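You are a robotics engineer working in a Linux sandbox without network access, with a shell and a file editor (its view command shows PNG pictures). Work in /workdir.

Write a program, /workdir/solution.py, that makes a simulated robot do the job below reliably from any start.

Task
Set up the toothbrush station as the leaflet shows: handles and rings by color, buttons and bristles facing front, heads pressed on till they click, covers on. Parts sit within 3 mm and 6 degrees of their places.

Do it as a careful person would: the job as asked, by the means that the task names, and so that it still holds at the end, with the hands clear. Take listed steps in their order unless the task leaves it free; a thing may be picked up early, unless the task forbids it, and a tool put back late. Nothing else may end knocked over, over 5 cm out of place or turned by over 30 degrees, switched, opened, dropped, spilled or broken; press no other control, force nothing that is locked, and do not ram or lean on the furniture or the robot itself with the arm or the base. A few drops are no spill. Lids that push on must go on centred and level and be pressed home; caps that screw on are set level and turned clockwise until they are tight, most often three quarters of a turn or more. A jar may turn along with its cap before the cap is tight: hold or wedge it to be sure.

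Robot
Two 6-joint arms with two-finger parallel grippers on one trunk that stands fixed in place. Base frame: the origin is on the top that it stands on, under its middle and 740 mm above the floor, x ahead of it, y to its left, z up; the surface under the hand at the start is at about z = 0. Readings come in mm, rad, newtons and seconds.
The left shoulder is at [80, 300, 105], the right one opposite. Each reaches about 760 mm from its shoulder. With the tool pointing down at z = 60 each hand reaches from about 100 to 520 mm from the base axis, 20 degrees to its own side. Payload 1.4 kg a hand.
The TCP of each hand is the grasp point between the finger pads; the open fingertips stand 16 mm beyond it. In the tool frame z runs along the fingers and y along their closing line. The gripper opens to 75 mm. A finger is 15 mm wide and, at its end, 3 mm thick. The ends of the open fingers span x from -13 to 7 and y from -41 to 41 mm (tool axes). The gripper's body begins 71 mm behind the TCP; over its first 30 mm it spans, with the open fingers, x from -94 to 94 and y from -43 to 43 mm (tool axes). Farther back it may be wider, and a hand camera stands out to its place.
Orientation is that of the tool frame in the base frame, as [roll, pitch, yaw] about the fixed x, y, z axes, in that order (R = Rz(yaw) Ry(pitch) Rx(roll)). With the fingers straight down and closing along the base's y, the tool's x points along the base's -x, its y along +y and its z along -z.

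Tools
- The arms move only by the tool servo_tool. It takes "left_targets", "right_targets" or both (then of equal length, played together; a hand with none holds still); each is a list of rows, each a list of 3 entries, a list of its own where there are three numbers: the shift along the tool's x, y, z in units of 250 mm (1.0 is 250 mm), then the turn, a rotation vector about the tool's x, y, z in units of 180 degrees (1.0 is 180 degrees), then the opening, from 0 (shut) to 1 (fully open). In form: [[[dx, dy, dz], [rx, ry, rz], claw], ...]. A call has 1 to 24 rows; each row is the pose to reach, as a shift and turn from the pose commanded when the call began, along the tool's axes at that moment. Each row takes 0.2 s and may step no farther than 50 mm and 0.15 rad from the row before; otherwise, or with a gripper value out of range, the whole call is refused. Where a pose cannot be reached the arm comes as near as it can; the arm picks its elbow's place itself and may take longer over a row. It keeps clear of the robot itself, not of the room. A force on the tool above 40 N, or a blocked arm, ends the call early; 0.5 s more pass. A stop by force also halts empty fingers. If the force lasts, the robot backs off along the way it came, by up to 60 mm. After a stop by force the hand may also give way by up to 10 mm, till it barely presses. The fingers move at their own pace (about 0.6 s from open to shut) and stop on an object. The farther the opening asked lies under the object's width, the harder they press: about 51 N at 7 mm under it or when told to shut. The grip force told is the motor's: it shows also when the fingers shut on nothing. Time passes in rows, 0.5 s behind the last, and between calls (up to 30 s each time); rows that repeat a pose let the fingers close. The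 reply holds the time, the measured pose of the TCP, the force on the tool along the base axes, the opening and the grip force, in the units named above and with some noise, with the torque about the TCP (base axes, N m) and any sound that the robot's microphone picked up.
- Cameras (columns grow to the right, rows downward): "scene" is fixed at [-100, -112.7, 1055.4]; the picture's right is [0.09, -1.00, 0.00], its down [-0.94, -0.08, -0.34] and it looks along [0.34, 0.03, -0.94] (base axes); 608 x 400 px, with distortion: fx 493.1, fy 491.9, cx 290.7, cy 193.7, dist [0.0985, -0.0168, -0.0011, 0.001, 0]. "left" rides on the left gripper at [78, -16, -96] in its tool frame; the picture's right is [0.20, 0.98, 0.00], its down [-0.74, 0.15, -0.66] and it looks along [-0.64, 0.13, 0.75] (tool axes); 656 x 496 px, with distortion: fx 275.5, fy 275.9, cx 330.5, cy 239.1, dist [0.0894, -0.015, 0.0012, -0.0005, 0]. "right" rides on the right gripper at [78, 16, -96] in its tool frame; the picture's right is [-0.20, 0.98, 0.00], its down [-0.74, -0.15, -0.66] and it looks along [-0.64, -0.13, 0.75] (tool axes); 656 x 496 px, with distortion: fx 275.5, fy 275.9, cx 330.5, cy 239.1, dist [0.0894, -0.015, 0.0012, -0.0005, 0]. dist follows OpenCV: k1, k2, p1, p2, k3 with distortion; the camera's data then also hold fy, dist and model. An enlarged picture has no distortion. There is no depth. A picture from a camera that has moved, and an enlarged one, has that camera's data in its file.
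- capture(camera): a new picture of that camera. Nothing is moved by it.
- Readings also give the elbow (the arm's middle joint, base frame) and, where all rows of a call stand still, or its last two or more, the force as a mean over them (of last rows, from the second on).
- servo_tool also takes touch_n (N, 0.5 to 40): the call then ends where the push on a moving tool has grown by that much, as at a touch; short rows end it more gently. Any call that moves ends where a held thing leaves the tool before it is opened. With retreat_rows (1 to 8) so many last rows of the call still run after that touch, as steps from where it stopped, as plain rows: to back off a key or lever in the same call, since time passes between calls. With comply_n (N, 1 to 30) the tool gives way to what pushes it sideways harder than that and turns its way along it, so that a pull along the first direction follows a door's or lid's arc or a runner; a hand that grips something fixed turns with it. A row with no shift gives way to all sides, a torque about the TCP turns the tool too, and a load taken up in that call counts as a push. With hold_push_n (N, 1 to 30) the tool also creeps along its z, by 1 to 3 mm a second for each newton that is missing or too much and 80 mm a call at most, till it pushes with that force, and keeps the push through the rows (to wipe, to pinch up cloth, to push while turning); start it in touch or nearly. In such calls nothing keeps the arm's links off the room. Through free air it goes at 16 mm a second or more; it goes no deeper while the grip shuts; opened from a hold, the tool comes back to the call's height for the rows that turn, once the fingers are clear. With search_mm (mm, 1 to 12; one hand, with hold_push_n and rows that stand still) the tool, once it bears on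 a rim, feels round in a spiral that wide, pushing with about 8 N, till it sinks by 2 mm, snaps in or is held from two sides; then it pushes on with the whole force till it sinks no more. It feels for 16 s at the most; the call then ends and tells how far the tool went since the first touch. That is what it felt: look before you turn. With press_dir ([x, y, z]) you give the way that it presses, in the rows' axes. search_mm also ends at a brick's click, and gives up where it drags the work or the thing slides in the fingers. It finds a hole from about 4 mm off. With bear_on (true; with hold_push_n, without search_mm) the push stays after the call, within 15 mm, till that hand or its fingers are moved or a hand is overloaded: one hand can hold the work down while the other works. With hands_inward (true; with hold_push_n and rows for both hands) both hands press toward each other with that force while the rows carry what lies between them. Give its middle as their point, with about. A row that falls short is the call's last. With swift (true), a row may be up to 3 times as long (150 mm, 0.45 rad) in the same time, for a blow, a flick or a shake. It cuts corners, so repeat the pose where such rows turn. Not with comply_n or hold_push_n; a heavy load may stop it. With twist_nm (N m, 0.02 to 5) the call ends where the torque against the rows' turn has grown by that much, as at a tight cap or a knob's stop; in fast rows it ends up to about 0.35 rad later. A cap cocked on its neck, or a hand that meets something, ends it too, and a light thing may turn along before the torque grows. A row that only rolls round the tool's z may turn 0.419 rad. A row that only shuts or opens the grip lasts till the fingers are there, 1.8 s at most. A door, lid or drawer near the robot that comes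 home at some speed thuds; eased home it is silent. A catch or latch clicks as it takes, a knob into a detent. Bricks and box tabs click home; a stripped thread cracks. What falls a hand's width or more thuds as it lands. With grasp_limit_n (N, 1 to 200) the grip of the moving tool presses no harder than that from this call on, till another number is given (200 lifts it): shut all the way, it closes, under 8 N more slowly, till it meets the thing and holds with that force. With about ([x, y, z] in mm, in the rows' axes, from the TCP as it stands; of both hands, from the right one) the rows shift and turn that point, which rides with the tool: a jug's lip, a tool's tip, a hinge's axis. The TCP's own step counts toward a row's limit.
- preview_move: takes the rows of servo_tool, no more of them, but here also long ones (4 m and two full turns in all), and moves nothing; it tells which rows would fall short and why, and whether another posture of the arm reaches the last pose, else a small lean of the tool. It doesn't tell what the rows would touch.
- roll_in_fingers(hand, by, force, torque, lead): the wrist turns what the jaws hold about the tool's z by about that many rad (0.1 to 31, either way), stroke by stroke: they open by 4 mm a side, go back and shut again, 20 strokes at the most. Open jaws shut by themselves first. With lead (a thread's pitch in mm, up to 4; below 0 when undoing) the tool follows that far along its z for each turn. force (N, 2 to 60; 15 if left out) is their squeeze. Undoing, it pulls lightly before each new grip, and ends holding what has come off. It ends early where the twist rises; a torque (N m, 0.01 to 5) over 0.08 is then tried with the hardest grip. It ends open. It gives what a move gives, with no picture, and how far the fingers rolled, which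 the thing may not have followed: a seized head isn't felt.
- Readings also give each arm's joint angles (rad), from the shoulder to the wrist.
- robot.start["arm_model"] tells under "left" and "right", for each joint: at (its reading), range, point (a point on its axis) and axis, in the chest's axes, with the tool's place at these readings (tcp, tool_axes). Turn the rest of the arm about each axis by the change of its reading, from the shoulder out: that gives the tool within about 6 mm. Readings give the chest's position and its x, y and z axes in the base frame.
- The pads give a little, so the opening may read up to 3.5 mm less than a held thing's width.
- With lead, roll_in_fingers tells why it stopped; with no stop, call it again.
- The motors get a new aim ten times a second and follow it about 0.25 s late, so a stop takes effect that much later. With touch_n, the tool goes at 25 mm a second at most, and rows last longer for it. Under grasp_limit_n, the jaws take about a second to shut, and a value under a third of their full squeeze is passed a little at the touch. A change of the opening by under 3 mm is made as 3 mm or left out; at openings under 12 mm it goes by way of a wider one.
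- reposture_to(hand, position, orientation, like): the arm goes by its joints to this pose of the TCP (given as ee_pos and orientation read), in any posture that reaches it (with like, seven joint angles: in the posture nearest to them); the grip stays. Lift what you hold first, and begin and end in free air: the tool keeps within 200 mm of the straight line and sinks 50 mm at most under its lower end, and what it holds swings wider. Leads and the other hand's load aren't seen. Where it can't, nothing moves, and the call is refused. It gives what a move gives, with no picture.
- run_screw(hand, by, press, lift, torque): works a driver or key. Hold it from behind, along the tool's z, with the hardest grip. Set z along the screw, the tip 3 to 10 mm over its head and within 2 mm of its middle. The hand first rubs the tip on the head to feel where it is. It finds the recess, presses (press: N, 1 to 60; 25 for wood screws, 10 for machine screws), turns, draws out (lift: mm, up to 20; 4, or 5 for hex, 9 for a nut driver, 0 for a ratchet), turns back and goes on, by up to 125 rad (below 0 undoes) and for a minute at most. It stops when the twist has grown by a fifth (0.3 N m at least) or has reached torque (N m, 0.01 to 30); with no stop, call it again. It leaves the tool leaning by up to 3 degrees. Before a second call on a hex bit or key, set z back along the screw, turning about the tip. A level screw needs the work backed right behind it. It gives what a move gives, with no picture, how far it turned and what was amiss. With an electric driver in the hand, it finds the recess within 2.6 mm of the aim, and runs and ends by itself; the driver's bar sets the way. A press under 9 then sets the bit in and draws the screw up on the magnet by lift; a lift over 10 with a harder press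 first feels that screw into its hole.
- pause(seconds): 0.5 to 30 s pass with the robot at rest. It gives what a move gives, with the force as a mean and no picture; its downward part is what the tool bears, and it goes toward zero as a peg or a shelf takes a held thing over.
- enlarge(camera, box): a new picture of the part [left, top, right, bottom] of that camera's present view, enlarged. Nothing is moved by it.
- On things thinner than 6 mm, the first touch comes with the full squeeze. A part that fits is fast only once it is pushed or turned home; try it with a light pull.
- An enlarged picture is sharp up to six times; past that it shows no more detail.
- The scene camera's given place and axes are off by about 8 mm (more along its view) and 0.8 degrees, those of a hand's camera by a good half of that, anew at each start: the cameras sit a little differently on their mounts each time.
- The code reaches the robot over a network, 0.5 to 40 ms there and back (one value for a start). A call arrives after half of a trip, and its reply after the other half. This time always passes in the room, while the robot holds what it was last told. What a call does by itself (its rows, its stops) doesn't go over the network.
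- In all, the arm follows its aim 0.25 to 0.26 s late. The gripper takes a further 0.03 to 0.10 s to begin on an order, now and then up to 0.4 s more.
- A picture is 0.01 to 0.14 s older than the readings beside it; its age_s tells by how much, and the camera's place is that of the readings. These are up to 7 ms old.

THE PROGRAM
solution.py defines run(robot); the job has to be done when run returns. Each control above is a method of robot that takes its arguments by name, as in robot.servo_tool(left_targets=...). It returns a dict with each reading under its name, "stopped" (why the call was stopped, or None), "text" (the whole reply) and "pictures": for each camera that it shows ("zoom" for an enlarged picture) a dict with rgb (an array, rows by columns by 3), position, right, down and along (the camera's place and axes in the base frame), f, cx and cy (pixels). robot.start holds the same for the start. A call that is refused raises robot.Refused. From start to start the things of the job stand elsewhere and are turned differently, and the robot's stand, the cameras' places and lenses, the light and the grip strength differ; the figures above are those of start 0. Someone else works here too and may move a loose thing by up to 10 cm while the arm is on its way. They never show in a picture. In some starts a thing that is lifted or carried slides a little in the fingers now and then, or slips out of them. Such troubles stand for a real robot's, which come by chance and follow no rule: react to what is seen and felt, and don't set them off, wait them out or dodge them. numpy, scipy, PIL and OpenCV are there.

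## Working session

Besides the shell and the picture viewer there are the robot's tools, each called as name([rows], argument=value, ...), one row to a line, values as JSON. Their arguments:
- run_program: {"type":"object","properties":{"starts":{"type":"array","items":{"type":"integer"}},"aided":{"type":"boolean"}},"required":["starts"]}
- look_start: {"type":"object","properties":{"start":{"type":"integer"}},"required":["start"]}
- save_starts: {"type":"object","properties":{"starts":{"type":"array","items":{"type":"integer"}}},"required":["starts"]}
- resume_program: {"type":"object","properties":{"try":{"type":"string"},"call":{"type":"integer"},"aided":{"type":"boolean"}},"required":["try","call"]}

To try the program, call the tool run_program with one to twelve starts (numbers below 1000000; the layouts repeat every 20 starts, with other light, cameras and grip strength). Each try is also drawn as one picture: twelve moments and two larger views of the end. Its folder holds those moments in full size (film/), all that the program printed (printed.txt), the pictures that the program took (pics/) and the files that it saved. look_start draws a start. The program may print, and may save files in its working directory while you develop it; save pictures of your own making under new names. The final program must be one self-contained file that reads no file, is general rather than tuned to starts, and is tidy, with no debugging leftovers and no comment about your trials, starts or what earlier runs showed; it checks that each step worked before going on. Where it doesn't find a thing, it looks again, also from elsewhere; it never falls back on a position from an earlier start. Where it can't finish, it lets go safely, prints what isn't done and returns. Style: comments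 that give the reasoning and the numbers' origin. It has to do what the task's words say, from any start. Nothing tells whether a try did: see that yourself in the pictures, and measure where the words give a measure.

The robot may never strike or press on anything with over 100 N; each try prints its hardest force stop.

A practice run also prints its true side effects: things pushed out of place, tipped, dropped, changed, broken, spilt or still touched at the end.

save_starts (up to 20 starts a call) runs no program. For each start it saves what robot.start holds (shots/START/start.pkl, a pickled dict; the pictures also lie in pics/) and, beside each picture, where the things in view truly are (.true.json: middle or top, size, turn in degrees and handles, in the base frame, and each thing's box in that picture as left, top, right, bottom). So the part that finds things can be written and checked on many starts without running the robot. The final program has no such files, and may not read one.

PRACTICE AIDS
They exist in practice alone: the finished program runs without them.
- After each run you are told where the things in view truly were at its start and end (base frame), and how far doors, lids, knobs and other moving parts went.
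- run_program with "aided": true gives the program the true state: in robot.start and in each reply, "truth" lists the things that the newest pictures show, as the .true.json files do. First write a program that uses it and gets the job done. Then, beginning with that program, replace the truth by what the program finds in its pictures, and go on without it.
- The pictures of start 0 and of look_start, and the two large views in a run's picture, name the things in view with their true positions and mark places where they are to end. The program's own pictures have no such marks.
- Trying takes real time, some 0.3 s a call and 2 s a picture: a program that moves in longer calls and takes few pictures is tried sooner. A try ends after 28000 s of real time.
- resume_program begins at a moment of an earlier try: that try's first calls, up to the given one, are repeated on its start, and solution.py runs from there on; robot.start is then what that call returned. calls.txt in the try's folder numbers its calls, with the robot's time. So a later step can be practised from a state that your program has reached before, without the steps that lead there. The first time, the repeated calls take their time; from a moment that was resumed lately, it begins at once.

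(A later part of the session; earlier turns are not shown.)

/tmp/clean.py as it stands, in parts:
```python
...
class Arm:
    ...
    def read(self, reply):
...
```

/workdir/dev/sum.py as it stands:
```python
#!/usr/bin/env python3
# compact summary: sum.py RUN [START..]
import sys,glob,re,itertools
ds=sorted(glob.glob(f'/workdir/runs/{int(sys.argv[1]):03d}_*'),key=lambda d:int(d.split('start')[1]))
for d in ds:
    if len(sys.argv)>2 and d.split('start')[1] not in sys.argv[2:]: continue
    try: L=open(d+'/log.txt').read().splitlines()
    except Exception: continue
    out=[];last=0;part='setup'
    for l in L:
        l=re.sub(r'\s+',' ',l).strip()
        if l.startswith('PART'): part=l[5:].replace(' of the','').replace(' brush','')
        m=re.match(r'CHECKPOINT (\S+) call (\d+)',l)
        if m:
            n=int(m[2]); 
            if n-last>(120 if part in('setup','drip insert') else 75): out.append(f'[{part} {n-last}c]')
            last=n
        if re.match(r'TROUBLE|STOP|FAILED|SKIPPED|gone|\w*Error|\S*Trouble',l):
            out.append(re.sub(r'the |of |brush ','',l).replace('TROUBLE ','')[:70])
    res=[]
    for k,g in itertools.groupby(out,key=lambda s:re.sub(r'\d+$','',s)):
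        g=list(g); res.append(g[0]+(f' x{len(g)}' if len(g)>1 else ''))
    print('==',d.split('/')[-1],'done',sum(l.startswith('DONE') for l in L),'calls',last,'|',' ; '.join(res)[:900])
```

resume_program(try="042_start127", call=770, aided=true)

```text
start 127: the program ran to its end; ended at 1356 s after 352 calls; force stops 0; side effects: none; picture: runs/043_start127/film.png
truly, at the start (base frame, mm): toothbrush station middle [267.0, -64.0, 18.0], turned -175.0 degrees; drip insert middle [233.0, -441.0, 12.0], turned -90.0 degrees; rinsing tumbler middle [330.0, -507.0, 40.0], turned -90.0 degrees; travel toothpaste middle [331.0, -371.0, 47.0], turned -90.0 degrees; floss pot middle [330.0, -437.0, 21.0], turned -90.0 degrees; blue brush handle middle [403.0, 160.0, 74.0], turned -90.0 degrees; blue name ring middle [282.0, 220.0, 9.0], turned -90.0 degrees; bristle cover middle [218.0, 298.0, 19.0], turned 98.0 degrees; pink brush handle middle [403.0, 280.0, 74.0], turned -90.0 degrees; pink name ring middle [282.0, 100.0, 9.0], turned -90.0 degrees; bristle cover middle [225.0, 220.0, 19.0], turned -90.0 degrees; green brush handle middle [403.0, 100.0, 74.0], turned -90.0 degrees; green name ring middle [282.0, 280.0, 9.0], turned -90.0 degrees; bristle cover middle [216.0, 145.0, 19.0], turned 100.0 degrees; orange brush handle middle [403.0, 220.0, 74.0], turned -90.0 degrees; orange name ring middle [282.0, 160.0, 9.0], turned -90.0 degrees
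truly, at the end (base frame, mm): toothbrush station middle [220.0, -22.0, 18.0], turned 178.0 degrees; drip insert middle [221.0, 8.0, 20.0], turned 178.0 degrees; rinsing tumbler middle [276.0, 6.0, 52.0], turned -53.0 degrees; travel toothpaste middle [216.0, 9.0, 59.0], turned -4.0 degrees; floss pot middle [161.0, 10.0, 33.0], turned -60.0 degrees; blue brush handle middle [314.0, -63.0, 82.0], turned 176.0 degrees; blue name ring middle [315.0, -63.0, 129.0], turned 156.0 degrees; bristle cover middle [123.0, -52.0, 188.0], turned -4.0 degrees; pink brush handle middle [251.0, -61.0, 82.0], turned 178.0 degrees; pink name ring middle [251.0, -60.0, 129.0], turned -143.0 degrees; bristle cover middle [188.0, -56.0, 188.0], turned 179.0 degrees; green brush handle middle [187.0, -58.0, 82.0], turned 177.0 degrees; green name ring middle [187.0, -58.0, 129.0], turned -180.0 degrees; bristle cover middle [314.0, -60.0, 188.0], turned -3.0 degrees; orange brush handle middle [122.0, -56.0, 82.0], turned 178.0 degrees; orange name ring middle [122.0, -56.0, 129.0], turned -93.0 degrees
The station is set up.
```

```bash
cd /workdir && cat solution.py && ls runs | tail -4 && python3 dev/sum.py 43; cut -c1-220 runs/043_start127/log.txt | head -60; sed -n 442,492p runs/042_start127/log.txt | cut -c1-200
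```

```text
exec(open('/workdir/dev/env.py').read())
@guarded
def run(robot):
    full(robot, '/workdir/runs/042_start127/p14.ckpt')
042_start132
043_start127
nopost_2.ckpt
nopost_4.ckpt
== 043_start127 done 5 calls 1121 | [cover orange 827c]
PART cover of the orange brush
  restage left cover of the orange brush 5.5 (np.float64(90.0), np.float64(6.000000000000001)) [303.   159.79   4.  ] -90.00000000000001
  round 1 of 1 [-0.71 -4.01  2.89] [-0.04  0.04  0.  ] [] 0.3 772
  examine cover of the orange brush [211.58 299.45   3.3 ] -80.4 0.6 moved [ 0.49  0.52 -0.99] [ 0.47 -0.05 -0.55] 1.0 False 773
  examine cover of the orange brush [210.99 298.72   2.77] -80.4 0.6 moved [-0.59 -0.73 -0.52] [ 0.01 -0.09 -0.09] 1.0 False 777
  gripped 18.9 [-0.09 -0.08  0.83] (np.float64(9.339315789673666), np.float64(5.564741110481363)) 30.0
  examine cover of the orange brush [211.32 298.65  45.72] -79.6 1.1 moved [-0.57 -0.14  0.28] [-1.04 -0.73  0.68] 0.98 False 781
  round 0 of 0 [0. 0. 0.] [0. 0. 0.] [] 0 783
  examine cover of the orange brush [304.98 158.91  51.56] -89.0 0.9 moved [ 0.02 -0.05 -0.05] [-0.42  0.4   0.38] 1.0 False 784
  plan 3.75 (np.float64(90.0), np.float64(34.00000000000001)) (np.float64(-91.03579256129957), np.float64(34.09424762449695))
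  round 1 of 1 [-3.27  1.32  3.1 ] [ 0.07 -0.    0.01] [] 0.3 793
  examine cover of the orange brush [303.08 159.69   3.92] -90.0 0.2 moved [-0.18  0.27 -0.02] [-0.15 -0.03  0.5 ] 0.96 False 794
  examine cover of the orange brush [302.09 160.1    4.04] -89.9 0.2 moved [-0.99  0.42  0.12] [ 0.05 -0.1   0.15] 0.99 False 798
  gripped 19.0 [-0.75  0.67  0.11] (np.float64(0.07946742972528051), np.float64(34.14801224889483)) 38
  examine cover of the orange brush [303.83 159.65  46.62] -89.6 0.3 moved [ 0.61  0.49 -0.07] [-0.22  0.51  0.32] 0.99 False 802
  post (np.float64(1.27), array([  39.16, -114.06,  260.42]), (np.float64(78.58415463451392), np.float64(56.0)))
  round 6 of 7 [-4.72  0.1  -1.5 ] [-0.71 -1.55  0.01] [] 0 804
  watch [ 0.39  0.44 -0.71] 0.92 805
  round 5 of 6 [-1.46  3.63  0.56] [-0.13 -0.67  0.89] [] 0 807
  examine cover of the orange brush [120.16 -47.78 220.12] -180.0 1.2 moved [0.12 0.63 0.19] [-0.74  0.01  0.12] 0.97 False 808
  measure [ 3.13 -4.33 45.8 ] [-0.41  0.41  0.53] moved [-0.6  0.2  0.6] [ 0.3  0.6 -0.7] [-1.8 -0.7  0.3] [0. 0. 0.] [[0.97, 0.94], [0.86, 0.88]] 809
  measure [-0.2   0.08 30.73] [-0.43  0.32 -0.43] moved [ 0.1 -0.   0.2] [ 0.4  0.3 -0. ] [-0.9 -0.5 -0.2] [0. 0. 0.] [[0.89, 0.94], [0.87, 0.92]] 815
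  thread 26.5 0 0 [ 0.8 20.6] [-0.6  0.  -1.1]
  press 6 [-0.   -1.63 -0.59] [-0.5 -0.2  5.8] 19.0 False
  measure [-0.29 -0.12  0.81] [-0.84  0.65  0.36] moved [ 0.2 -0.2 -0.9] [ 0.7 -0.8 -0.2] [-0.1  0.4  0.1] [-0.  0.  0.] [[0.97, 0.97], [0.81, 0.91]] 821
  askew 0.3
  measure [-0.23 -0.06  0.5 ] [-0.32  0.25  0.27] moved [-0.5 -0.7 -0.3] [-0.8  0.7 -0.3] [ 0.5  0.3 -0.7] [ 0. -0.  0.] [[1.0, 0.97], [0.77, 0.91]] 826
DONE cover of the orange brush None
  TRUTH [('station', 220, -22, 18, 178, 0), ('cover', 123, -52, 188, -4, 0), ('handle', 122, -56, 82, 178, 0), ('ring', 122, -56, 129, -93, 0)]
CHECKPOINT p15 call 827 clock None {'servo_tool': (35, 102), 'capture': (5, 7), 'enlarge': (17, 16)} cpu 10
PART drip insert
  restage right drip insert 6.1 (np.float64(90.0), np.float64(34.00000000000001)) [457.     5.79   0.  ] -120.00000000000001
  round 4 of 4 [-0.8  -0.08  1.74] [ 0.72 -0.19  0.21] [] 1.6 832
  examine drip insert [ 238.03 -445.09    4.88] -88.3 0.8 moved [-0.15  0.19  0.4 ] [-0.13  0.01 -0.13] 0.98 False 833
  examine drip insert [ 238.34 -444.54    4.97] -88.4 0.9 moved [0.31 0.56 0.09] [ 0.03  0.22 -0.08] 0.99 False 837
  gripped 18.6 [-0.2   0.13 -1.47] (np.float64(1.8933460067276733), np.float64(34.4237902122611)) 37.9
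  examine drip insert [ 236.47 -441.19   44.12] -87.8 1.2 moved [-0.45 -0.18  0.17] [-0.13  0.27  0.47] 0.97 False 842
  round 0 of 0 [0. 0. 0.] [0. 0. 0.] [] 0 845
  examine drip insert [453.48   7.56  41.87] -118.9 0.8 moved [-0.24  0.13  0.01] [ 0.07 -0.01  0.58] 0.97 False 846
  plan 3.61 (np.float64(90.0), np.float64(34.00000000000001)) (np.float64(-90.92629045905046), np.float64(34.00000000000001))
  round 1 of 1 [-1.05 -1.47  2.97] [ 0.18  0.13 -0.01] [] 0.2 857
  examine drip insert [457.79   7.61  -0.12] -120.0 0.2 moved [-0.69  0.09 -0.06] [-0.08 -0.11  0.02] 0.98 False 858
  examine drip insert [457.08   7.3    0.08] -120.1 0.2 moved [-0.71 -0.31  0.2 ] [-0.    0.14 -0.1 ] 0.96 False 862
  gripped 20.6 [ 0.49 -0.2  -0.45] (np.float64(-29.86753677336589), np.float64(33.91487268227124)) 39.6
  examine drip insert [454.65   9.4   32.79] -119.9 1.6 moved [0.14 0.46 0.98] [0.27 0.25 0.15] 0.98 False 867
  examine drip insert [454.23   9.8   39.64] -120.0 2.2 moved [ 0.01  0.1  -0.  ] [-0.01  0.05 -0.06] 0.96 False 869
  post (np.float64(1.9), array([ 166.56, -140.66,  100.36]), (np.float64(19.18083223755623), np.float64(44.00000000000001)))
  round 8 of 8 [-0.85 -2.09 -2.11] [-1.05 -0.88  0.3 ] [] 0 872
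  watch [ 1.24 -0.29 -0.49] 0.99 873
  round 5 of 6 [ 1.34 -0.25  1.08] [ 0.26 -0.03  0.06] [] 0 875
  examine drip insert [222.69   8.73  32.27] 179.5 1.0 moved [-0.09 -0.2  -0.07] [-0.17 -0.04  0.18] 0.92 False 876
  measure [-2.33 -1.66 20.22] [-0.79 -0.42  0.29] moved [-0.   0.1  0.1] [0.8 0.3 0. ] [-0.4 -0.5 -0.4] [[0.93, 0.87], [0.79, 0.95]] 877
  measure [ 0.21 -0.63  7.6 ] [-0.04  0.07 -0.18] moved [ 0.  0. -0.] [ 0.1 -0.1 -1.1] [ 0.  -0.1 -0.3] [[0.91, 0.89], [0.93, 0.92]] 881
  thread 5 0 0 [0.6 0. ] [ 0.   0.2 -0.2]
  press 6 [ 0.36 -1.85  1.23] [-1.  -1.   1.4] 20.5 False
  press 11 [ 0.88 -2.94 -2.34] [-0.1 -0.9  8.9] 20.5 False
  measure [ 0.41 -1.14 -0.9 ] [-0.36 -0.06  0.07] moved [-0.  0.  0.] [-0.3 -0.4  0.3] [ 0.1 -0.3 -0.5] [[0.87, 0.89], [0.9, 0.93]] 888
  askew 0.1
  measure [ 0.42 -0.84 -0.96] [-0.02  0.02 -0.  ] moved [-0.1 -0.2 -0.2] [-1.5  0.7 -0.3] [-0.  -0.2 -0.4] [[0.93, 0.89], [0.92, 0.93]] 893
DONE drip insert None
CHECKPOINT p14 call 770 clock None {'servo_tool': (419, 1855), 'capture': (68, 139), 'enlarge': (283, 524)} cpu 136
PART cover of the orange brush
  restage right cover of the orange brush 4.3 (np.float64(180.0), np.float64(46.0)) [237.   115.79   4.  ] -150.00000000000003
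  TROUBLE the right arm finds no clear way 772
  restage right cover of the orange brush 3.4 (np.float64(180.0), np.float64(46.0)) [237.   115.79   4.  ] -150.00000000000003
  TROUBLE the right arm finds no clear way 773
  restage left cover of the orange brush 3.2 (np.float64(180.0), np.float64(22.0)) [303.   181.79   4.  ] 180.0
  round 1 of 1 [-1.31 -1.25  1.25] [-0.02 -0.03  0.05] [] 0.2 776
  examine cover of the orange brush [209.99 301.63   1.74] -81.4 0.4 moved [-1.16  2.93 -2.58] [ 0.26  0.16 -1.2 ] 1.0 False 777
  TROUBLE the cover of the orange brush can't be reached from this side 777
  restage left cover of the orange brush 5.3 (np.float64(90.0), np.float64(2.0)) [303.   159.79   4.  ] -90.00000000000001
  round 1 of 1 [-0.76 -0.6   1.63] [ 0.04  0.02 -0.01] [] 0.1 779
  examine cover of the orange brush [210.22 301.96   1.22] -80.3 0.5 moved [ 0.17  0.28 -0.48] [0.1  0.04 1.01] 1.0 False 780
  examine cover of the orange brush [210.33 301.79   1.3 ] -80.4 0.3 moved [ 0.11 -0.17  0.08] [-0.11 -0.04 -0.1 ] 0.99 False 783
  gripped 21.8 [ 0.29 -0.23  0.94] (np.float64(9.14246703170631), np.float64(1.0587898301503806)) 38
  examine cover of the orange brush [207.86 300.75  45.69] -79.3 3.6 moved [-0.65 -1.62  3.65] [-1.39  2.95  1.03] 0.95 False 789
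  round 0 of 0 [0. 0. 0.] [0. 0. 0.] [] 0 791
  examine cover of the orange brush [303.26 192.4   51.7 ] -89.7 7.3 moved [-0.21  0.15  0.09] [-0.22  0.79  0.5 ] 0.88 False 792
  plan 3.67 (np.float64(90.0), np.float64(34.00000000000001)) (np.float64(-91.03579256129957), np.float64(34.09424762449695))
  round 1 of 1 [-1.83 -0.64  1.64] [-0.05 -0.01 -0.07] [] 0.2 802
  examine cover of the orange brush [308.73 180.74   3.36] -88.8 0.1 moved [ 1.06  0.51 -0.61] [0.09 0.01 0.23] 0.89 False 803
  examine cover of the orange brush [313.15 181.96   0.48] -92.8 0.3 moved [ 4.41  1.23 -2.88] [-0.36  0.13 -4.02] 0.85 True 808
  gripped 21.8 [-0.06 -0.15  0.95] (np.float64(-2.9399333796033984), np.float64(33.70176513015081)) 38
  examine cover of the orange brush [300.34 187.37  36.4 ] -92.8 2.3 moved [-2.62 -1.01  2.4 ] [-0.82 -0.46  0.1 ] 0.73 True 814
  post (np.float64(1.26), array([  39.34, -114.31,  260.42]), (np.float64(78.75672813001842), np.float64(56.00000000000001)))
  round 0 of 5 [  3.42 -11.01  -3.73] [-0.13 -0.1  -0.25] [] 0 818
  round 0 of 5 [  3.89 -11.22  -4.9 ] [-0.07  0.07 -0.25] [] 0 818
  round 0 of 5 [-4.97  0.25  0.63] [-0.07  0.31 -0.26] [] 0 818
  round 0 of 5 [-2.02 12.81  1.4 ] [0.1  0.07 0.49] [] 0 818
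  round 0 of 5 [-2.17  1.16 -7.45] [-0.    0.05  0.08] [] 0 818
  round 0 of 5 [  1.12 -11.71  -3.31] [-0.13 -0.05 -0.35] [] 0 818
  round 0 of 5 [  5.   -10.04  -5.9 ] [-0.09  0.   -0.2 ] [] 0 818
  watch [0.42 1.18 0.17] 0.3 819
   STOP call 822 right stopped in row 8 (right hand): the force on the tool passed its limit at 104 N (the readings are from after the stop); the commanded pose is now the measured one [ 173.21 -110.0
   WAY [0.98, -0.53, 2.05, 1.07, 1.44, 0.05] [ 163.36 -105.07  179.  ]
   WAY [0.79, -0.23, 1.83, 1.29, 1.32, -0.63] [ 216.15 -120.78  173.53]
   AT [0.84, -0.29, 1.82, 1.34, 1.19, -0.48]
  sight right [0, 0, 0, 0, 0, 0, 0, 0, 8, 8, 8, 8, 8, 13] [ 272.15 -114.89    0.  ] [ 1.32  0.07 -0.21 -1.02  1.67 -2.44]
  post (np.float64(1.1), array([ 21.83, -92.59, 210.97]), (np.float64(64.88397067967446), np.float64(56.0)))
  round 0 of 5 [ 9.97 -0.58  3.62] [-0.27 -0.21  0.33] [] 0 830
  round 0 of 5 [ 6.75 -1.25 -0.08] [-0.39 -0.28  0.4 ] [] 0 830
  round 2 of 5 [13.2  14.87  0.15] [-0.25 -0.29  1.05] [] 0 830
  round 2 of 5 [13.32 14.91  0.12] [-0.25 -0.31  1.04] [] 0 830
  round 0 of 5 [13.22  3.03  2.07] [-0.34 -0.34  0.43] [] 0 830
  round 0 of 5 [-1.03 -6.93  1.66] [-0.28  0.02 -0.25] [] 0 830
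  round 0 of 5 [10.21 -7.83 -0.77] [-0.06 -0.01  0.21] [] 0 830
  watch [ 1.8  -3.15  0.18] 0.24 831
  TROUBLE the station can't be found 841
FAILED cover of the orange brush the station can't be found
  TRUTH [('station', 190, -145, 18, 165, 0), ('cover', 302, 186, 52, 87, 4)]
CHECKPOINT p15f call 841 clock None {'servo_tool': (465, 2468), 'capture': (83, 167), 'enlarge': (293, 556)} cpu 171
```

```bash
cd /workdir && cat src/i_moves.py src/j_job.py
```

```text
# ----------------------------------------------------------------------------------------------
# Taking a part
# ----------------------------------------------------------------------------------------------
SPARE = 10.0  # mm by which the fingers open wider than the part, at the least


def best_turn(space, part, where, grip, rise, facing, spare=SPARE):
    """The best way to have a grip on a part at a pose, or at one that looks the same, and rise mm over it."""
    options = []
    for alike in part.alike(where):
        T = alike @ grip.pose
        azimuth = attitude_of(T)[0]
        off = abs(wrap(azimuth - facing))
        if off < 125 and not space.pinches(T, grip.width):
            failures = sum(gap(T, failed)[0] < 25 and abs(wrap(azimuth - attitude_of(failed)[0])) < 25
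                           for failed in space.arm.shunned)
            cost = off / 120 + failures + space.blindness(shifted(T, 14 * UP), carry(T, FINGERTIP))
            options.append((cost, [T, shifted(T, rise * alike[:3, 2])], alike))
    return space.best(options, grip.width + spare, space.leeway)


def fitting_grips(bench, part):
    """The grips with which the left hand can seat a part, each with its best choice of the seat's turn."""
    space, facing = bench.space(bench.left, bench.touching(part), alone=True), yaw_of(bench.station.pose) + 90
    rise = part.entries[0] + (10 if bench.lenient else 20)
    choices = [(grip, best_turn(space, part, part.place, grip, rise, facing, part.spare))
               for grip in part.grips() if grip.cost < 1.2]
    return [(grip, choice) for grip, choice in choices if choice]


def plan(bench, part, where, grips):
    """The best of the fitting grips for a part that stands at a pose: (mark, grip, pose, place), or None."""
    space, facing = bench.space(bench.left, [part], alone=True), bench.radial(bench.left, where[:3, 3])
    best = None
    for grip, there in sorted(grips, key=lambda entry: entry[0].cost - entry[1].mark):
        if best is None or 2 + there.mark - grip.cost > best[0]:
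            here = best_turn(space, part, where, grip, part.lift(grip), facing)
            if here and (best is None or here.mark + there.mark - grip.cost > best[0]):
                best = here.mark + there.mark - grip.cost, grip, here.note, there.note
    return best


def grasp(bench, arm, part, grip):
    """Comes down on a part, looking twice on the way in case it has been moved, and shuts the fingers."""
    def over(height):
        return standing(part.pose) @ pose(height * UP) @ grip.pose

    arm.shunned.append(over(0))
    bench.travel(arm, over(part.lift(grip)), grip.width + SPARE)
    check_neighbours(bench, arm, part)
    if examine(bench, arm, part, 7) < bench.standard - 0.1:
        raise Lost("the %s isn't where it was" % part.name)
    # The fingers open as wide as the neighbours let them.
    space, top = bench.space(arm, bench.touching(part) if engaged(part) else [part]), arm.tool
    opening = next((grip.width + spare for spare, least in ((18, 6), (14, 4), (SPARE, 1))
                    if space.best([(0, [over(0), over(20)])], grip.width + spare, least)), None)
    if opening is None or space.pinches(over(0), grip.width):
        raise Trouble("the %s can't be reached from this side" % part.name)
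    arm.move(over(part.lift(grip) - 5), step=12, opening=opening)
    arm.settle(over(part.lift(grip) - 5), within=1.5, tries=2)
    # Slowly, for the soft wrist joints trail the others, which bends a fast stroke sideways.
    if arm.move(over(14), step=4) or examine(bench, arm, part, 3) < bench.standard:
        arm.move(top, step=18)
        raise Lost("the %s isn't where it was" % part.name)
    arm.move(over(0), step=5)
    arm.settle(over(0), within=0.9, tries=2)
    arm.grip(0, grasp_limit_n=part.squeeze)
    log('  gripped',round(arm.opening,1),over(0)[:3,3]-arm.tool[:3,3],attitude_of(arm.tool),opening)
    # The pads give by up to 3.5 mm. A wider grip has caught something else as well.
    if not -4 < arm.opening - grip.width < 0.6:
        arm.grip(opening)
        arm.move(top, step=18)
        raise Lost("the fingers missed the %s" % part.name)
    arm.shunned.pop()
    # The fingers centre it between them.
    arm.load, arm.hold = part, inverse(arm.tool) @ part.pose
    arm.hold[1, 3] = inverse(grip.pose)[1, 3]


def let_go(arm, spare):
    """Opens the fingers by so many mm and draws them away."""
    arm.relax()
    arm.grip(arm.opening + 1 + spare)
    # Out of the insert's pockets the way is straight up.
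    first, back = shifted(arm.tool, 12 * UP), unit(UP - arm.tool[:3, 2])
    arm.move(first, shifted(first, 45 * back), step=9)


def take(bench, arm, part, grip):
    """Grasps a part and lifts it 42 mm. If it slides in the fingers, the hand goes on by as much."""
    grasp(bench, arm, part, grip)
    ground = part.pose[2, 3]
    for _ in range(3):
        arm.move(shifted(arm.tool, (ground + 42 - part.pose[2, 3]) * UP), step=9)
        examine(bench, arm, part, 3)
        if part.pose[2, 3] > ground + 35:
            return
        # Still in its collar or on its peg, it is held by too little of its top.
        if part.pose[2, 3] < ground + 12:
            arm.move(shifted(arm.tool, (ground - part.pose[2, 3]) * UP), step=6)
            let_go(arm, 14)
            raise Lost("the %s slid through the fingers" % part.name)


def set_down(bench, arm, where):
    """Stands the held part at a pose."""
    part = arm.load
    bench.travel(arm, shifted(where @ inverse(arm.hold), 45 * UP))
    look_round(bench, arm, where[:3, 3])
    examine(bench, arm, part, 3)
    goal = where @ inverse(arm.hold)
    arm.move(shifted(goal, 5 * UP), step=12)
    arm.settle(shifted(goal, 4 * UP), arm.hold[:3, 3], 1.5, 1)
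    # The arm's heights are 2 mm uncertain; that much too deep presses with 1 N.
    arm.nudge(shifted(goal, -2.5 * UP), arm.hold[:3, 3], learn=False)
    let_go(arm, 14)
    part.pose = upright([*part.pose[:2, 3], where[2, 3]], yaw_of(part.pose))


def free_places(bench, arm, part, behind):
    """Poses at which a part could stand for a while, the handiest for this arm and the left one first.

    They lie in front of the row of brushes or beside it; behind lets them be on its far side too."""
    others = bench.space(bench.left, [part], alone=True)
    points = skin(part.pieces, 9)
    row = carry(bench.station.pose, ROW_MIDDLE)[1]
    spots = [np.array([x, y, 0.0]) for x in range(215, 520, 22) for y in row + 22 * np.arange(-6 * behind, 19)]
    # 280 mm from its shoulder an arm has the most ways to grip.
    spots.sort(key=lambda spot: sum((np.linalg.norm(spot - each.chain.base) - 280) ** 2 for each in (arm, bench.left))
               + (spot[0] - 320) ** 2)
    for spot in spots:
        if max(np.linalg.norm(spot - each.chain.base) for each in (arm, bench.left)) > 560:
            continue
        for yaw in range(0, part.period, 30):
            where = upright(spot + bench.on_tray(spot) * TRAY_FLOOR * UP, yaw)
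            # The sundries' tray begins some 260 mm behind the row of brushes.
            if carry(where, points)[:, 1].min() > row - 200 and others.gap_to(carry(where, points)) > 12:
                yield where


def pickings(bench, arm, part, where):
    """The ways in which an arm can take a part that stands at a pose, the best first: (mark, grip, pose)."""
    space, facing = bench.space(arm, [part], alone=True), bench.radial(arm, where[:3, 3])
    picks = [(grip, best_turn(space, part, where, grip, part.lift(grip), facing)) for grip in part.grips()]
    return sorted(((here.mark - grip.cost, grip, here.note) for grip, here in picks if here), key=lambda way: -way[0])


def restage(bench, arm, part, onward, behind):
    """Has an arm stand a part on a free place from which there is a way onward. False if it can't.

    onward gives for a pose a tuple that begins with a mark, or nothing."""
    picks, ways = pickings(bench, arm, part, part.pose), []
    if not picks:
        return False
    if arm is bench.right:
        bench.park(bench.left)
    space = bench.space(arm, [part], alone=arm is bench.left)
    for where in free_places(bench, arm, part, behind):
        facing = bench.radial(arm, where[:3, 3])
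        puts = ((pick, best_turn(space, part, where, pick[1], 45, facing)) for pick in picks)
        pick, there = next((put for put in puts if put[1]), (None, None))
        further = there and onward(where)
        if further:
            ways.append((pick[0] + there.mark + further[0], *pick[1:], there.note))
            if len(ways) == 12:
                break
    if ways:
        _, grip, part.pose, where = max(ways, key=lambda way: way[0])
        log('  restage',arm.side,part.name,round(_,1),attitude_of(grip.pose),where[:3,3],yaw_of(where))
        bench.make_way(arm)
        take(bench, arm, part, grip)
        set_down(bench, arm, where)
    return bool(ways)


def fetch(bench, part):
    """Gets a part into the left hand, with a grip that can seat it."""
    grips = fitting_grips(bench, part)
    if not grips:
        raise Trouble("the place of the %s is out of reach" % part.name)

    def to_seat(where):
        return plan(bench, part, where, grips)

    def to_left(where):
        return next(iter(pickings(bench, bench.left, part, where)), None)

    def to_right(where):
        return next(iter(pickings(bench, bench.right, part, where)), None)

    # Heads are all alike, and so are covers: the one that is easiest to take will do.
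    twins = [other for other in bench.parts if type(other) is type(part) and other.paint == part.paint
             and not other.seated and not other.lost]
    twin = max(twins, key=lambda other: (plan(bench, other, other.pose, grips) or [-9 - (other is not part)])[0])
    part.pose, twin.pose = twin.pose, part.pose
    hops = ((bench.left, to_seat, False), (bench.right, to_seat, False), (bench.right, to_left, False),
            (bench.right, to_right, True))
    for hop in range(4):
        chosen = to_seat(part.pose)
        if chosen:
            break
        if hop == 3 or not any(restage(bench, arm, part, *way) for arm, *way in hops):
            raise Lost("the %s can't be gripped where it stands" % part.name)
    _, grip, part.pose, place = chosen
    log('  plan',round(chosen[0],2),attitude_of(grip.pose),attitude_of(place@grip.pose))
    part.seat = inverse(part.carrier.pose) @ place
    bench.make_way(bench.left)
    take(bench, bench.left, part, grip)


# ----------------------------------------------------------------------------------------------
# Seating a part. The left hand holds it, and the right one lends its camera.
# ----------------------------------------------------------------------------------------------
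def underlay(bench, part):
    """What shows where a part's place is."""
    return [part.carrier] if part in bench.sundries else bench.stack(part) or [bench.station]


def post(bench, part, working):
    """Takes the right camera to where it sees a part's way onto its place aslant to the left hand's
    pose working. False if there is no such spot."""
    arm = bench.right
    points = carry(part.place, np.outer([part.entries[-1] - 12, part.entries[0] + 15], UP))
    middle = points.mean(0)
    way = np.vstack([cube(point, np.array([16, 16, 8])) for point in np.linspace(*points, 4)])
    hand = fingers_at(working, 45) + [Thing(PALM + [CAMERAS["left"]], working)]
    blockers = [other for other in bench.parts if other.seated and other not in bench.stack(part)]
    facing = attitude_of(working)[0]

    def serves(T):
        lens = copy.copy(arm.lens)
        lens.pose, lens.hand = T @ arm.mount, fingers_at(T, 75) + [Thing(PALM, T)]
        sight = middle - lens.eye
        aslant = abs(wrap(np.degrees(np.arctan2(sight[1], sight[0])) - facing, 180))
        return (aslant > 28 and np.linalg.norm(sight) < 380 and lens.shows(lens.project(points), 40).all()
                and all(gap(T, failed)[0] > 50 for failed in arm.shunned)
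                and not lens.hidden(way, []).any()
                and not lens.hidden(cube(middle, np.array([6, 6, 12])), blockers).any())

    def options(*choices):
        for aslant, rise, distance, turn, tilt in itertools.product(*choices, (20, 32, 44, 56)):
            azimuth = facing + 180 + aslant
            eye = middle + distance * (np.sin(np.radians(rise)) * UP - np.cos(np.radians(rise)) * heading(azimuth))
            T = hand_pose(eye, azimuth + turn, tilt) @ pose(-arm.mount[:3, 3])
            if abs(wrap(azimuth + turn - bench.radial(arm, T[:3, 3]))) < 120 and serves(T):
                yield np.abs([abs(aslant) - 45, distance - 260, rise - 22, turn]) @ [0.025, 0.005, 0.02, 0.004], [T]

    arm.correction = np.eye(4)
    space = bench.space(arm, extra=hand + [Thing(PALM, shifted(working, 45 * UP))])
    if serves(arm.tool) and space.clearance(arm.q, 75) > 15:
        return True
    usual = (45, -45, 35, -35, 55, -55), (4, 13, 22, 32), (220, 260, 300, 340), (0, -25, 25)
    cramped = (35, -35, 50, -50, 65, -65, 80, -80), (0, 9, 18, 30, 45), (190, 230, 280, 340), (0, -25, 25, -45, 45)
    for _ in range(3):
        tiers = (space.best(options(*choices), 75, least) for choices, least in ((usual, 15), (cramped, 12), (usual, 9)))
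        choice = next(filter(None, tiers), None)
        log('  post',choice and (round(choice.mark,2),choice.poses[0][:3,3],attitude_of(choice.poses[0])))
        if not choice:
            break
        with contextlib.suppress(Blocked):
            bench.travel(arm, choice.poses[0], 75)
            return True
        arm.shunned.append(choice.poses[0])
    bench.park(arm)
    return False


def watch(bench, part, working):
    """Posts the right camera, if it can be, and lays its picture on what lies under a part's place.
    False if that isn't where it was."""
    arm, under = bench.right, underlay(bench, part)
    if not post(bench, part, working):
        return True
    middle = carry(part.place, part.entries[-1] * UP)
    look_round(bench, arm, middle)
    picture = arm.look(np.vstack([cube(middle - 20 * UP, 45), carry(part.place, part.view(0))]))
    fit([(picture, thing) for thing in under], [Freedom([picture] + picture.hand, 4, 0.4, middle)], narrowing(5),
        bench.things)
    arm.posted = max(picture.support(thing, bench.things)[0] for thing in under) > 0.45
    log('  watch',picture.eye-(arm.tool@arm.mount)[:3,3],round(max(picture.support(thing, bench.things)[0] for thing in under),2),picture.n)
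    if arm.posted:
        arm.correct(picture)
    else:
        arm.shunned.append(arm.tool)
    return arm.posted


def measure(bench, part, points, doubt, loose):
    """Finds a part and what lies under it in enlarged pictures of the points, and corrects the arms by that.

    Each arm may be doubt mm off, and the part loose mm. Returns the part's best support, and the least
    that it or its underlay has in any picture."""
    left, right = bench.arms
    arms = [left, right] if right.posted else [left]
    pictures = [arm.look(points) for arm in arms]
< truncated lines 298-302 >
...  movers = sum(groups, stack + [part])
    begun, trials = poses_of(movers), []

    def pooled(picture, things):
        shares, counts = np.array([picture.support(thing, bench.things) for thing in things]).T
        return shares @ counts / counts.sum() if counts.sum() >= 20 else np.nan

    # A fit that has settled on wrong edges is begun again with a wider search, and at last without the right camera.
    for doubt, loose, used in ((doubt, loose, 2), (9, loose, 2), (4, 9, 2), (doubt, loose, 1), (9, loose, 1)):
        put_back(begun)
        freedoms = [in_fingers(left, part, loose) if left.load is part
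                    else Freedom(part, loose, (loose, loose, 2 * loose))]
        freedoms += [Freedom(group, doubt, 0.4, middle) for group in groups]
        if stack:
            # A handle has 2 degrees of play in its socket. Its turn shows only by its button or its head.
            telling = len(stack) > 2 or points[:, 2].min() < stack[0].pose[2, 3] + Handle.BUTTON
            freedoms.append(Freedom(stack, 0.3, (1, 1, 2 if telling else 0.02), stack[0].pose[:3, 3]))
        fit([(picture, thing) for picture in pictures[:used] for thing in [part] + under], freedoms,
            narrowing(max(doubt, loose)), bench.things)
        shares = np.array([[pooled(picture, things) / plain for picture in pictures[:used]]
                           for things, plain in (([part], part.plain), (under, 1))])
        seen, worst = np.nan_to_num(shares).max(1), np.nan_to_num(shares, nan=1).min()
        trials.append((min(worst, seen.min()) * (1 if used == 2 else 0.7), seen[0], used, poses_of(movers)))
        off = inverse(part.place) @ part.pose  # LOG
        log('  measure',off[:3,3],np.degrees(rotvec(off[:3,:3])),'moved',*[f.moved[:3].round(1) for f in freedoms],np.round(shares,2).tolist(),pictures[0].n)
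        if trials[-1][0] > 0.55:
            break
    worst, seen, used, poses = max(trials, key=first)
    put_back(poses if seen > 0.4 else begun)
    if left.load is part:
        left.hold = left.mount @ inverse(pictures[0].pose) @ part.pose
    for arm, picture in zip(arms, pictures):
        arm.correct(picture)
    if used < len(arms) and worst > 0.45:
        right.posted = False
        right.shunned.append(right.tool)
    return seen, worst


def offset(part):
    """How far a part's foot is beside its place and over it."""
    foot = carry(inverse(part.place), part.pose[:3, 3])
    return np.linalg.norm(foot[:2]), foot[2]


def astray(part, aim):
    """The farthest that a corner of a part's foot is beside where it belongs, shifted by aim."""
    error, foot = inverse(shifted(part.place, aim)) @ part.pose, part.pieces[0].corners
    foot = np.zeros((1, 3)) if part.round else foot[foot[:, 2] == 0]
    return np.linalg.norm((carry(error, foot) - foot)[:, :2], axis=1).max()


def engaged(part):
    """Whether a part is on or in its place, if not yet home."""
    beside, over = offset(part)
    return beside < 8 and -8 < over < part.entries[0] + 1.5


def hand_for(arm, height):
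    """The hand's pose that has its part so high over its place."""
    return arm.load.place @ pose(height * UP) @ inverse(arm.hold)


def draw_off(arm):
    """Lifts the held part straight up, clear of its place."""
    arm.move(shifted(arm.tool, max(arm.load.entries[0] + 18 - offset(arm.load)[1], 0) * UP), step=8)


def bring(bench, part):
    """Carries the held part over its place."""
    arm = bench.left
    for _ in range(3):
        if watch(bench, part, hand_for(arm, 0)):
            bench.travel(arm, hand_for(arm, part.entries[0] + 18))
            look_round(bench, arm, part.place[:3, 3])
            examine(bench, arm, part, 3)
            place = carry(part.place, part.view(part.entries[0] - 10))
            if measure(bench, part, np.vstack([place, extent(part.pieces, part.pose, 4)]), 3, 2)[1] > 0.45:
                return
            arm.move(shifted(arm.tool, 25 * UP))
        bench.locate_station(bench.right)
        fetch_station_back(bench)
    raise Trouble("the place of the %s can't be made out" % part.name)


def thread(bench, part, entry):
    """Centres the held part 3 mm over an entry and lowers it past that. False if it keeps catching."""
    arm, points = bench.left, carry(part.place, part.view(entry))
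    inward = unit((arm.chain.base - part.place[:3, 3]) * [1, 1, 0])
    slack = part.slack if entry == part.entries[-1] else 1.5
    # Friction holds a part that has caught on a rim, so it is lifted and aimed anew. The later aims cover
    # what the measurement may be off.
    for near, aside in ((0, 0), (0, 0), (0.7, 0), (-0.6, 0), (1.5, 0), (0, 0.7), (0, -0.7), (2.3, 0), (-1.4, 0)):
        aim = (part.near + near) * inward + aside * np.cross(UP, inward)
        for _ in range(5):
            arm.settle(shifted(hand_for(arm, entry + 3), aim), arm.hold[:3, 3], 0.8 * slack)
            if measure(bench, part, points, 1.5, 0.7)[1] < 0.4:
                return False
            if astray(part, aim) < slack and offset(part)[1] < entry + 6:
                break
        arm.nudge(shifted(hand_for(arm, entry - part.stroke), aim), arm.hold[:3, 3], learn=False)
        log('  thread',entry,near,aside,np.round(offset(part),1),arm.force)
        if offset(part)[1] < entry - part.stroke + 3:
            return True
        measure(bench, part, points, 1.5, 1)
    return False


def push_home(bench, part):
    """Lowers the threaded part and presses it, harder each time that it stops short of a snap."""
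    arm, forces = bench.left, list(part.pushes)
    arm.snapped = part.snapped and is_home(part)
    if not part.snaps:
        arm.move(hand_for(arm, 1), step=5, force=np.zeros(3))
    while forces and not arm.snapped:
        height = offset(part)[1]
        arm.press(hand_for(arm, max(height - 3, -1)), forces[0], arm.hold[:3, 3])
        log('  press',forces[0],carry(inverse(part.place),part.pose[:3,3]),arm.force,round(arm.opening,1),arm.snapped)
        if not 2 < offset(part)[1] < height - 2:
            forces.pop(0)
    part.snapped |= arm.snapped and part.snaps
    arm.relax()


def askew(bench, part):
    """Degrees by which a part is turned from the way the station faces.

    A head can snap on a few degrees askew, and then turns only with its handle: the two share that error."""
    pair = [part, part.carrier if part.snaps else part]
    return 0.0 if part.round else np.mean([wrap(yaw_of(each.pose) - yaw_of(bench.station.pose), part.period)
                                           for each in pair])


def is_home(part):
    return np.less(offset(part), part.within).all() and lean_of(inverse(part.place) @ part.pose) < part.level


def square_up(bench, part):
    """Turns the seated part, still held, till it faces the way the station does."""
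    arm = bench.left
    for _ in range(3):
        log('  askew',round(askew(bench, part),1))
        if abs(askew(bench, part)) < 1.5:
            return
        turn = pose(part.pose[:3, 3]) @ upright((0, 0, 0), -askew(bench, part)) @ pose(-part.pose[:3, 3])
        before = yaw_of(part.pose)
        arm.move(turn @ arm.tool, step=4, force=-2 * UP, point=arm.hold[:3, 3])
        for other in bench.stack(part) * part.snaps:
            other.pose = other.pose @ upright((0, 0, 0), yaw_of(part.pose) - before)
        measure(bench, part, whole(part), 1.5, 1)


def sits_right(bench, part):
    return is_home(part) and abs(askew(bench, part)) < part.straight


def whole(part):
    """Points round a part and its place, and round the button if it sits on a handle."""
    points = [extent(part.pieces, part.pose, 8), carry(part.place, part.view(0))]
    if isinstance(part.carrier, Handle):
        points.append(carry(part.carrier.pose, cube(Handle.BUTTON * UP, np.array([15, 15, 8]))))
    return np.vstack(points)


def seat(bench, part):
    """Fits the held part on its place and lets it go."""
    arm = bench.left
    for attempt in range(3):
        if not engaged(part):
            bring(bench, part)
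        if all(thread(bench, part, entry) for entry in part.entries
               if offset(part)[1] > entry - 3 or (attempt and entry == part.entries[-1] and not part.snaps)):
            push_home(bench, part)
            measure(bench, part, whole(part), 1.5, 2)
            if part.snapped or is_home(part):  # drawn off, a head that has snapped on would bring its handle along
                square_up(bench, part)
                let_go(arm, part.spare)
                return
        else:
            draw_off(arm)
    draw_off(arm)
    raise Trouble("the %s doesn't go onto its place" % part.name)


def regrip(bench, part):
    """Takes hold again of a part that is on its place but not right."""
    grips = fitting_grips(bench, part)
    if not grips:
        raise Trouble("the place of the %s is out of reach" % part.name)
    grip, there = max(grips, key=lambda entry: entry[1].mark - entry[0].cost)
    part.seat = inverse(part.carrier.pose) @ there.note
    part.pose = min(part.alike(part.pose), key=lambda where: gap(where, part.place)[1])
    if part.snapped:  # it stays as askew on its handle as it is
        part.seat = part.seat @ upright((0, 0, 0), yaw_of(part.pose) - yaw_of(part.place))
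    watch(bench, part, part.pose @ grip.pose)
    grasp(bench, bench.left, part, grip)


def shows_on_place(bench, part):
    """Measures a part that has been let go on its place: from where the left hand is, and if need be
    from the sides. False if it isn't there."""
    def trial(where, doubt):
        part.pose = where
        return measure(bench, part, whole(part), doubt, doubt)[0], poses_of(bench.things)

    arm, middle = bench.left, carry(part.place, part.height / 2 * UP)
    share, poses = trial(part.pose, 2)
    # From the front a turn either way widens the outline alike, so a fit that begins unturned stays so.
    for twist in (0,) if part.round else (0, -9, 9):
        if share < 0.85:
            rival = trial(part.place @ upright((0, 0, 0), twist), 2)
            share, poses = rival if rival[0] > share + 0.1 else (share, poses)
    for turn in (None, -30, 30, 0):
        if share <= 0.5:
            if turn is not None and bench.view(arm, middle, 60, yaw_of(bench.station.pose) + 90 + turn, 40):
                look_round(bench, arm, middle)
            share, poses = trial(part.place, 4)
    put_back(poses)
    return share > 0.5


def check(bench, part):
    """Looks whether a part that has been let go sits right."""
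    if not shows_on_place(bench, part):
        raise Lost("the %s has left its place" % part.name)
    if not sits_right(bench, part):
        raise Trouble("the %s doesn't sit right" % part.name)


def recover(bench, part):
    """Finds a lost part: on its place if it was last seen there, or else on the table."""
    there = part.pose is not None and offset(part)[0] < 30 and shows_on_place(bench, part)
    if not there:
        search(bench, part)
    part.lost = False


# ----------------------------------------------------------------------------------------------
# The job
# ----------------------------------------------------------------------------------------------
def put_aside(bench, arm):
    """Leaves whatever an arm holds on its place if it is that far, else on a free one."""
    part = arm.load
    if part is None:
        return
    if engaged(part):
        part.lost = True  # it may sink home by itself
        return let_go(arm, part.spare)
    grip, space = Grip(0, inverse(arm.hold), arm.opening), bench.space(arm, [part])
    for where in free_places(bench, arm, part, arm is bench.right):
        there = best_turn(space, part, where, grip, 45, bench.radial(arm, where[:3, 3]))
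        if there:
            return set_down(bench, arm, there.note)
    raise Trouble("there is no free place for the %s" % part.name)


def fit_part(bench, part):
    """Gets a part onto its place, whatever has to be done over again. Returns why it failed, or None."""
    why = None
    for attempt in range(4):
        bench.lenient = attempt >= 2
        try:
            for arm in bench.arms:
                put_aside(bench, arm)
            if attempt:
                bench.park(bench.right)
            if part.lost:
                recover(bench, part)
            if not sits_right(bench, part):
                (regrip if engaged(part) else fetch)(bench, part)
                seat(bench, part)
                check(bench, part)
            part.seated = True
            return None
        except (Trouble, bench.left.robot.Refused) as trouble:
            part.lost, why = part.lost or isinstance(trouble, Lost), str(trouble)
            log('  TROUBLE',why,getattr(bench.left.robot,'n',0))
    return why


def do_step(bench, parts):
    """Does one step of the leaflet. A part that fails gets another turn after the others, which may
    have been in its way."""
    for _ in range(3):
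        reasons = [fit_part(bench, part) for part in parts if not part.seated]
    if any(reasons):
        raise Trouble("; ".join(filter(None, reasons)))


def inspect(bench):
    """Looks over the finished station from its front, and marks what has since left its place."""
    arm, front = bench.left, yaw_of(bench.station.pose) + 90
    bench.park(bench.right)
    # The toothpaste's turn shows only from aslant.
    for parts, height, aslant, tilt in ((bench.covers, 170, 0, 40), (bench.sundries, 45, 30, 25)):
        middle = np.mean([part.place[:3, 3] for part in parts], axis=0) * [1, 1, 0] + height * UP
        if bench.view(arm, middle, 110, front + aslant, tilt):
            look_round(bench, arm, middle)
            for part in parts:
                part.lost = not shows_on_place(bench, part)
                # From one side only, the measurement itself is up to 2 mm off.
                part.seated = not part.lost and max(offset(part)) < 4.5 and abs(askew(bench, part)) < 5
                log('  inspect',part.name,np.round(offset(part),1),round(askew(bench,part),1),part.seated)


def clear_away(bench):
    """Leaves both hands empty and well away from the station."""
    for arm in bench.arms:
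        try:
            put_aside(bench, arm)
            bench.park(arm)
        except (Trouble, arm.robot.Refused) as trouble:
            print("Couldn't clear the %s hand: %s." % (arm.side, trouble))


def run(robot):
    bench = Bench(robot)
    try:
        set_up(bench)
        for _ in range(2):
            for parts in bench.steps:
                do_step(bench, parts)
            inspect(bench)
            if all(part.seated for part in bench.parts):
                break
    except Exception as trouble:  # whatever has gone wrong, the hands still have to be cleared
        print("Stopped: %s." % trouble)
        log('STOPPED',traceback.format_exc())
    clear_away(bench)
    undone = [part.name for part in bench.parts if not part.seated]
    print("Not done: %s." % ", ".join(undone) if undone else "The station is set up.")
```

```bash
cd /workdir && rm -rf bak/src_run044 && cp -r src bak/src_run044 && python3 dev/build.py && python3 -c "import ast;ast.parse(open('solution.py').read())" && wc -l solution.py && grep -n "log(\|open(\|pickle\|truth\|traceback" solution.py; head -40 solution.py; cp solution.py bak/solution_run044.py
```

```text
2540 lines; too long: []
unused globals []
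2540 solution.py
"""Sets up the toothbrush station in the leaflet's order: station, handles, rings, heads, covers,
drip insert, tumbler, toothpaste, floss.

The arms are soft and know their own pose only to about a centimetre, while the fits leave a
millimetre. So every part is found, and measured against its place, by laying a model of its
outline on the hand cameras' pictures just before it is touched.

The right arm slides the station till it faces the brush tray, and brings the sundries over. The left
arm fits every part, while the right one lends its camera for a second view. The things' sizes were
measured in enlarged pictures; the hands' come from the robot's data and from their own cameras.
"""
import collections
import contextlib
import copy
import itertools

import cv2
import numpy as np
from scipy.optimize import least_squares
from scipy.sparse.csgraph import dijkstra
from scipy.spatial import ConvexHull
from scipy.spatial.transform import Rotation

# ----------------------------------------------------------------------------------------------
# Geometry. Poses are 4 x 4 matrices, lengths are mm, and angles with a name of their own
# (azimuth, tilt, yaw) are degrees.
# ----------------------------------------------------------------------------------------------
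UP = np.array([0.0, 0.0, 1.0])


def rot(vector):
    """The rotation matrix of a rotation vector."""
    return cv2.Rodrigues(np.asarray(vector, float))[0]


def rotvec(matrix):
    return Rotation.from_matrix(matrix).as_rotvec()


def pose(point=(0, 0, 0), matrix=np.eye(3)):
```

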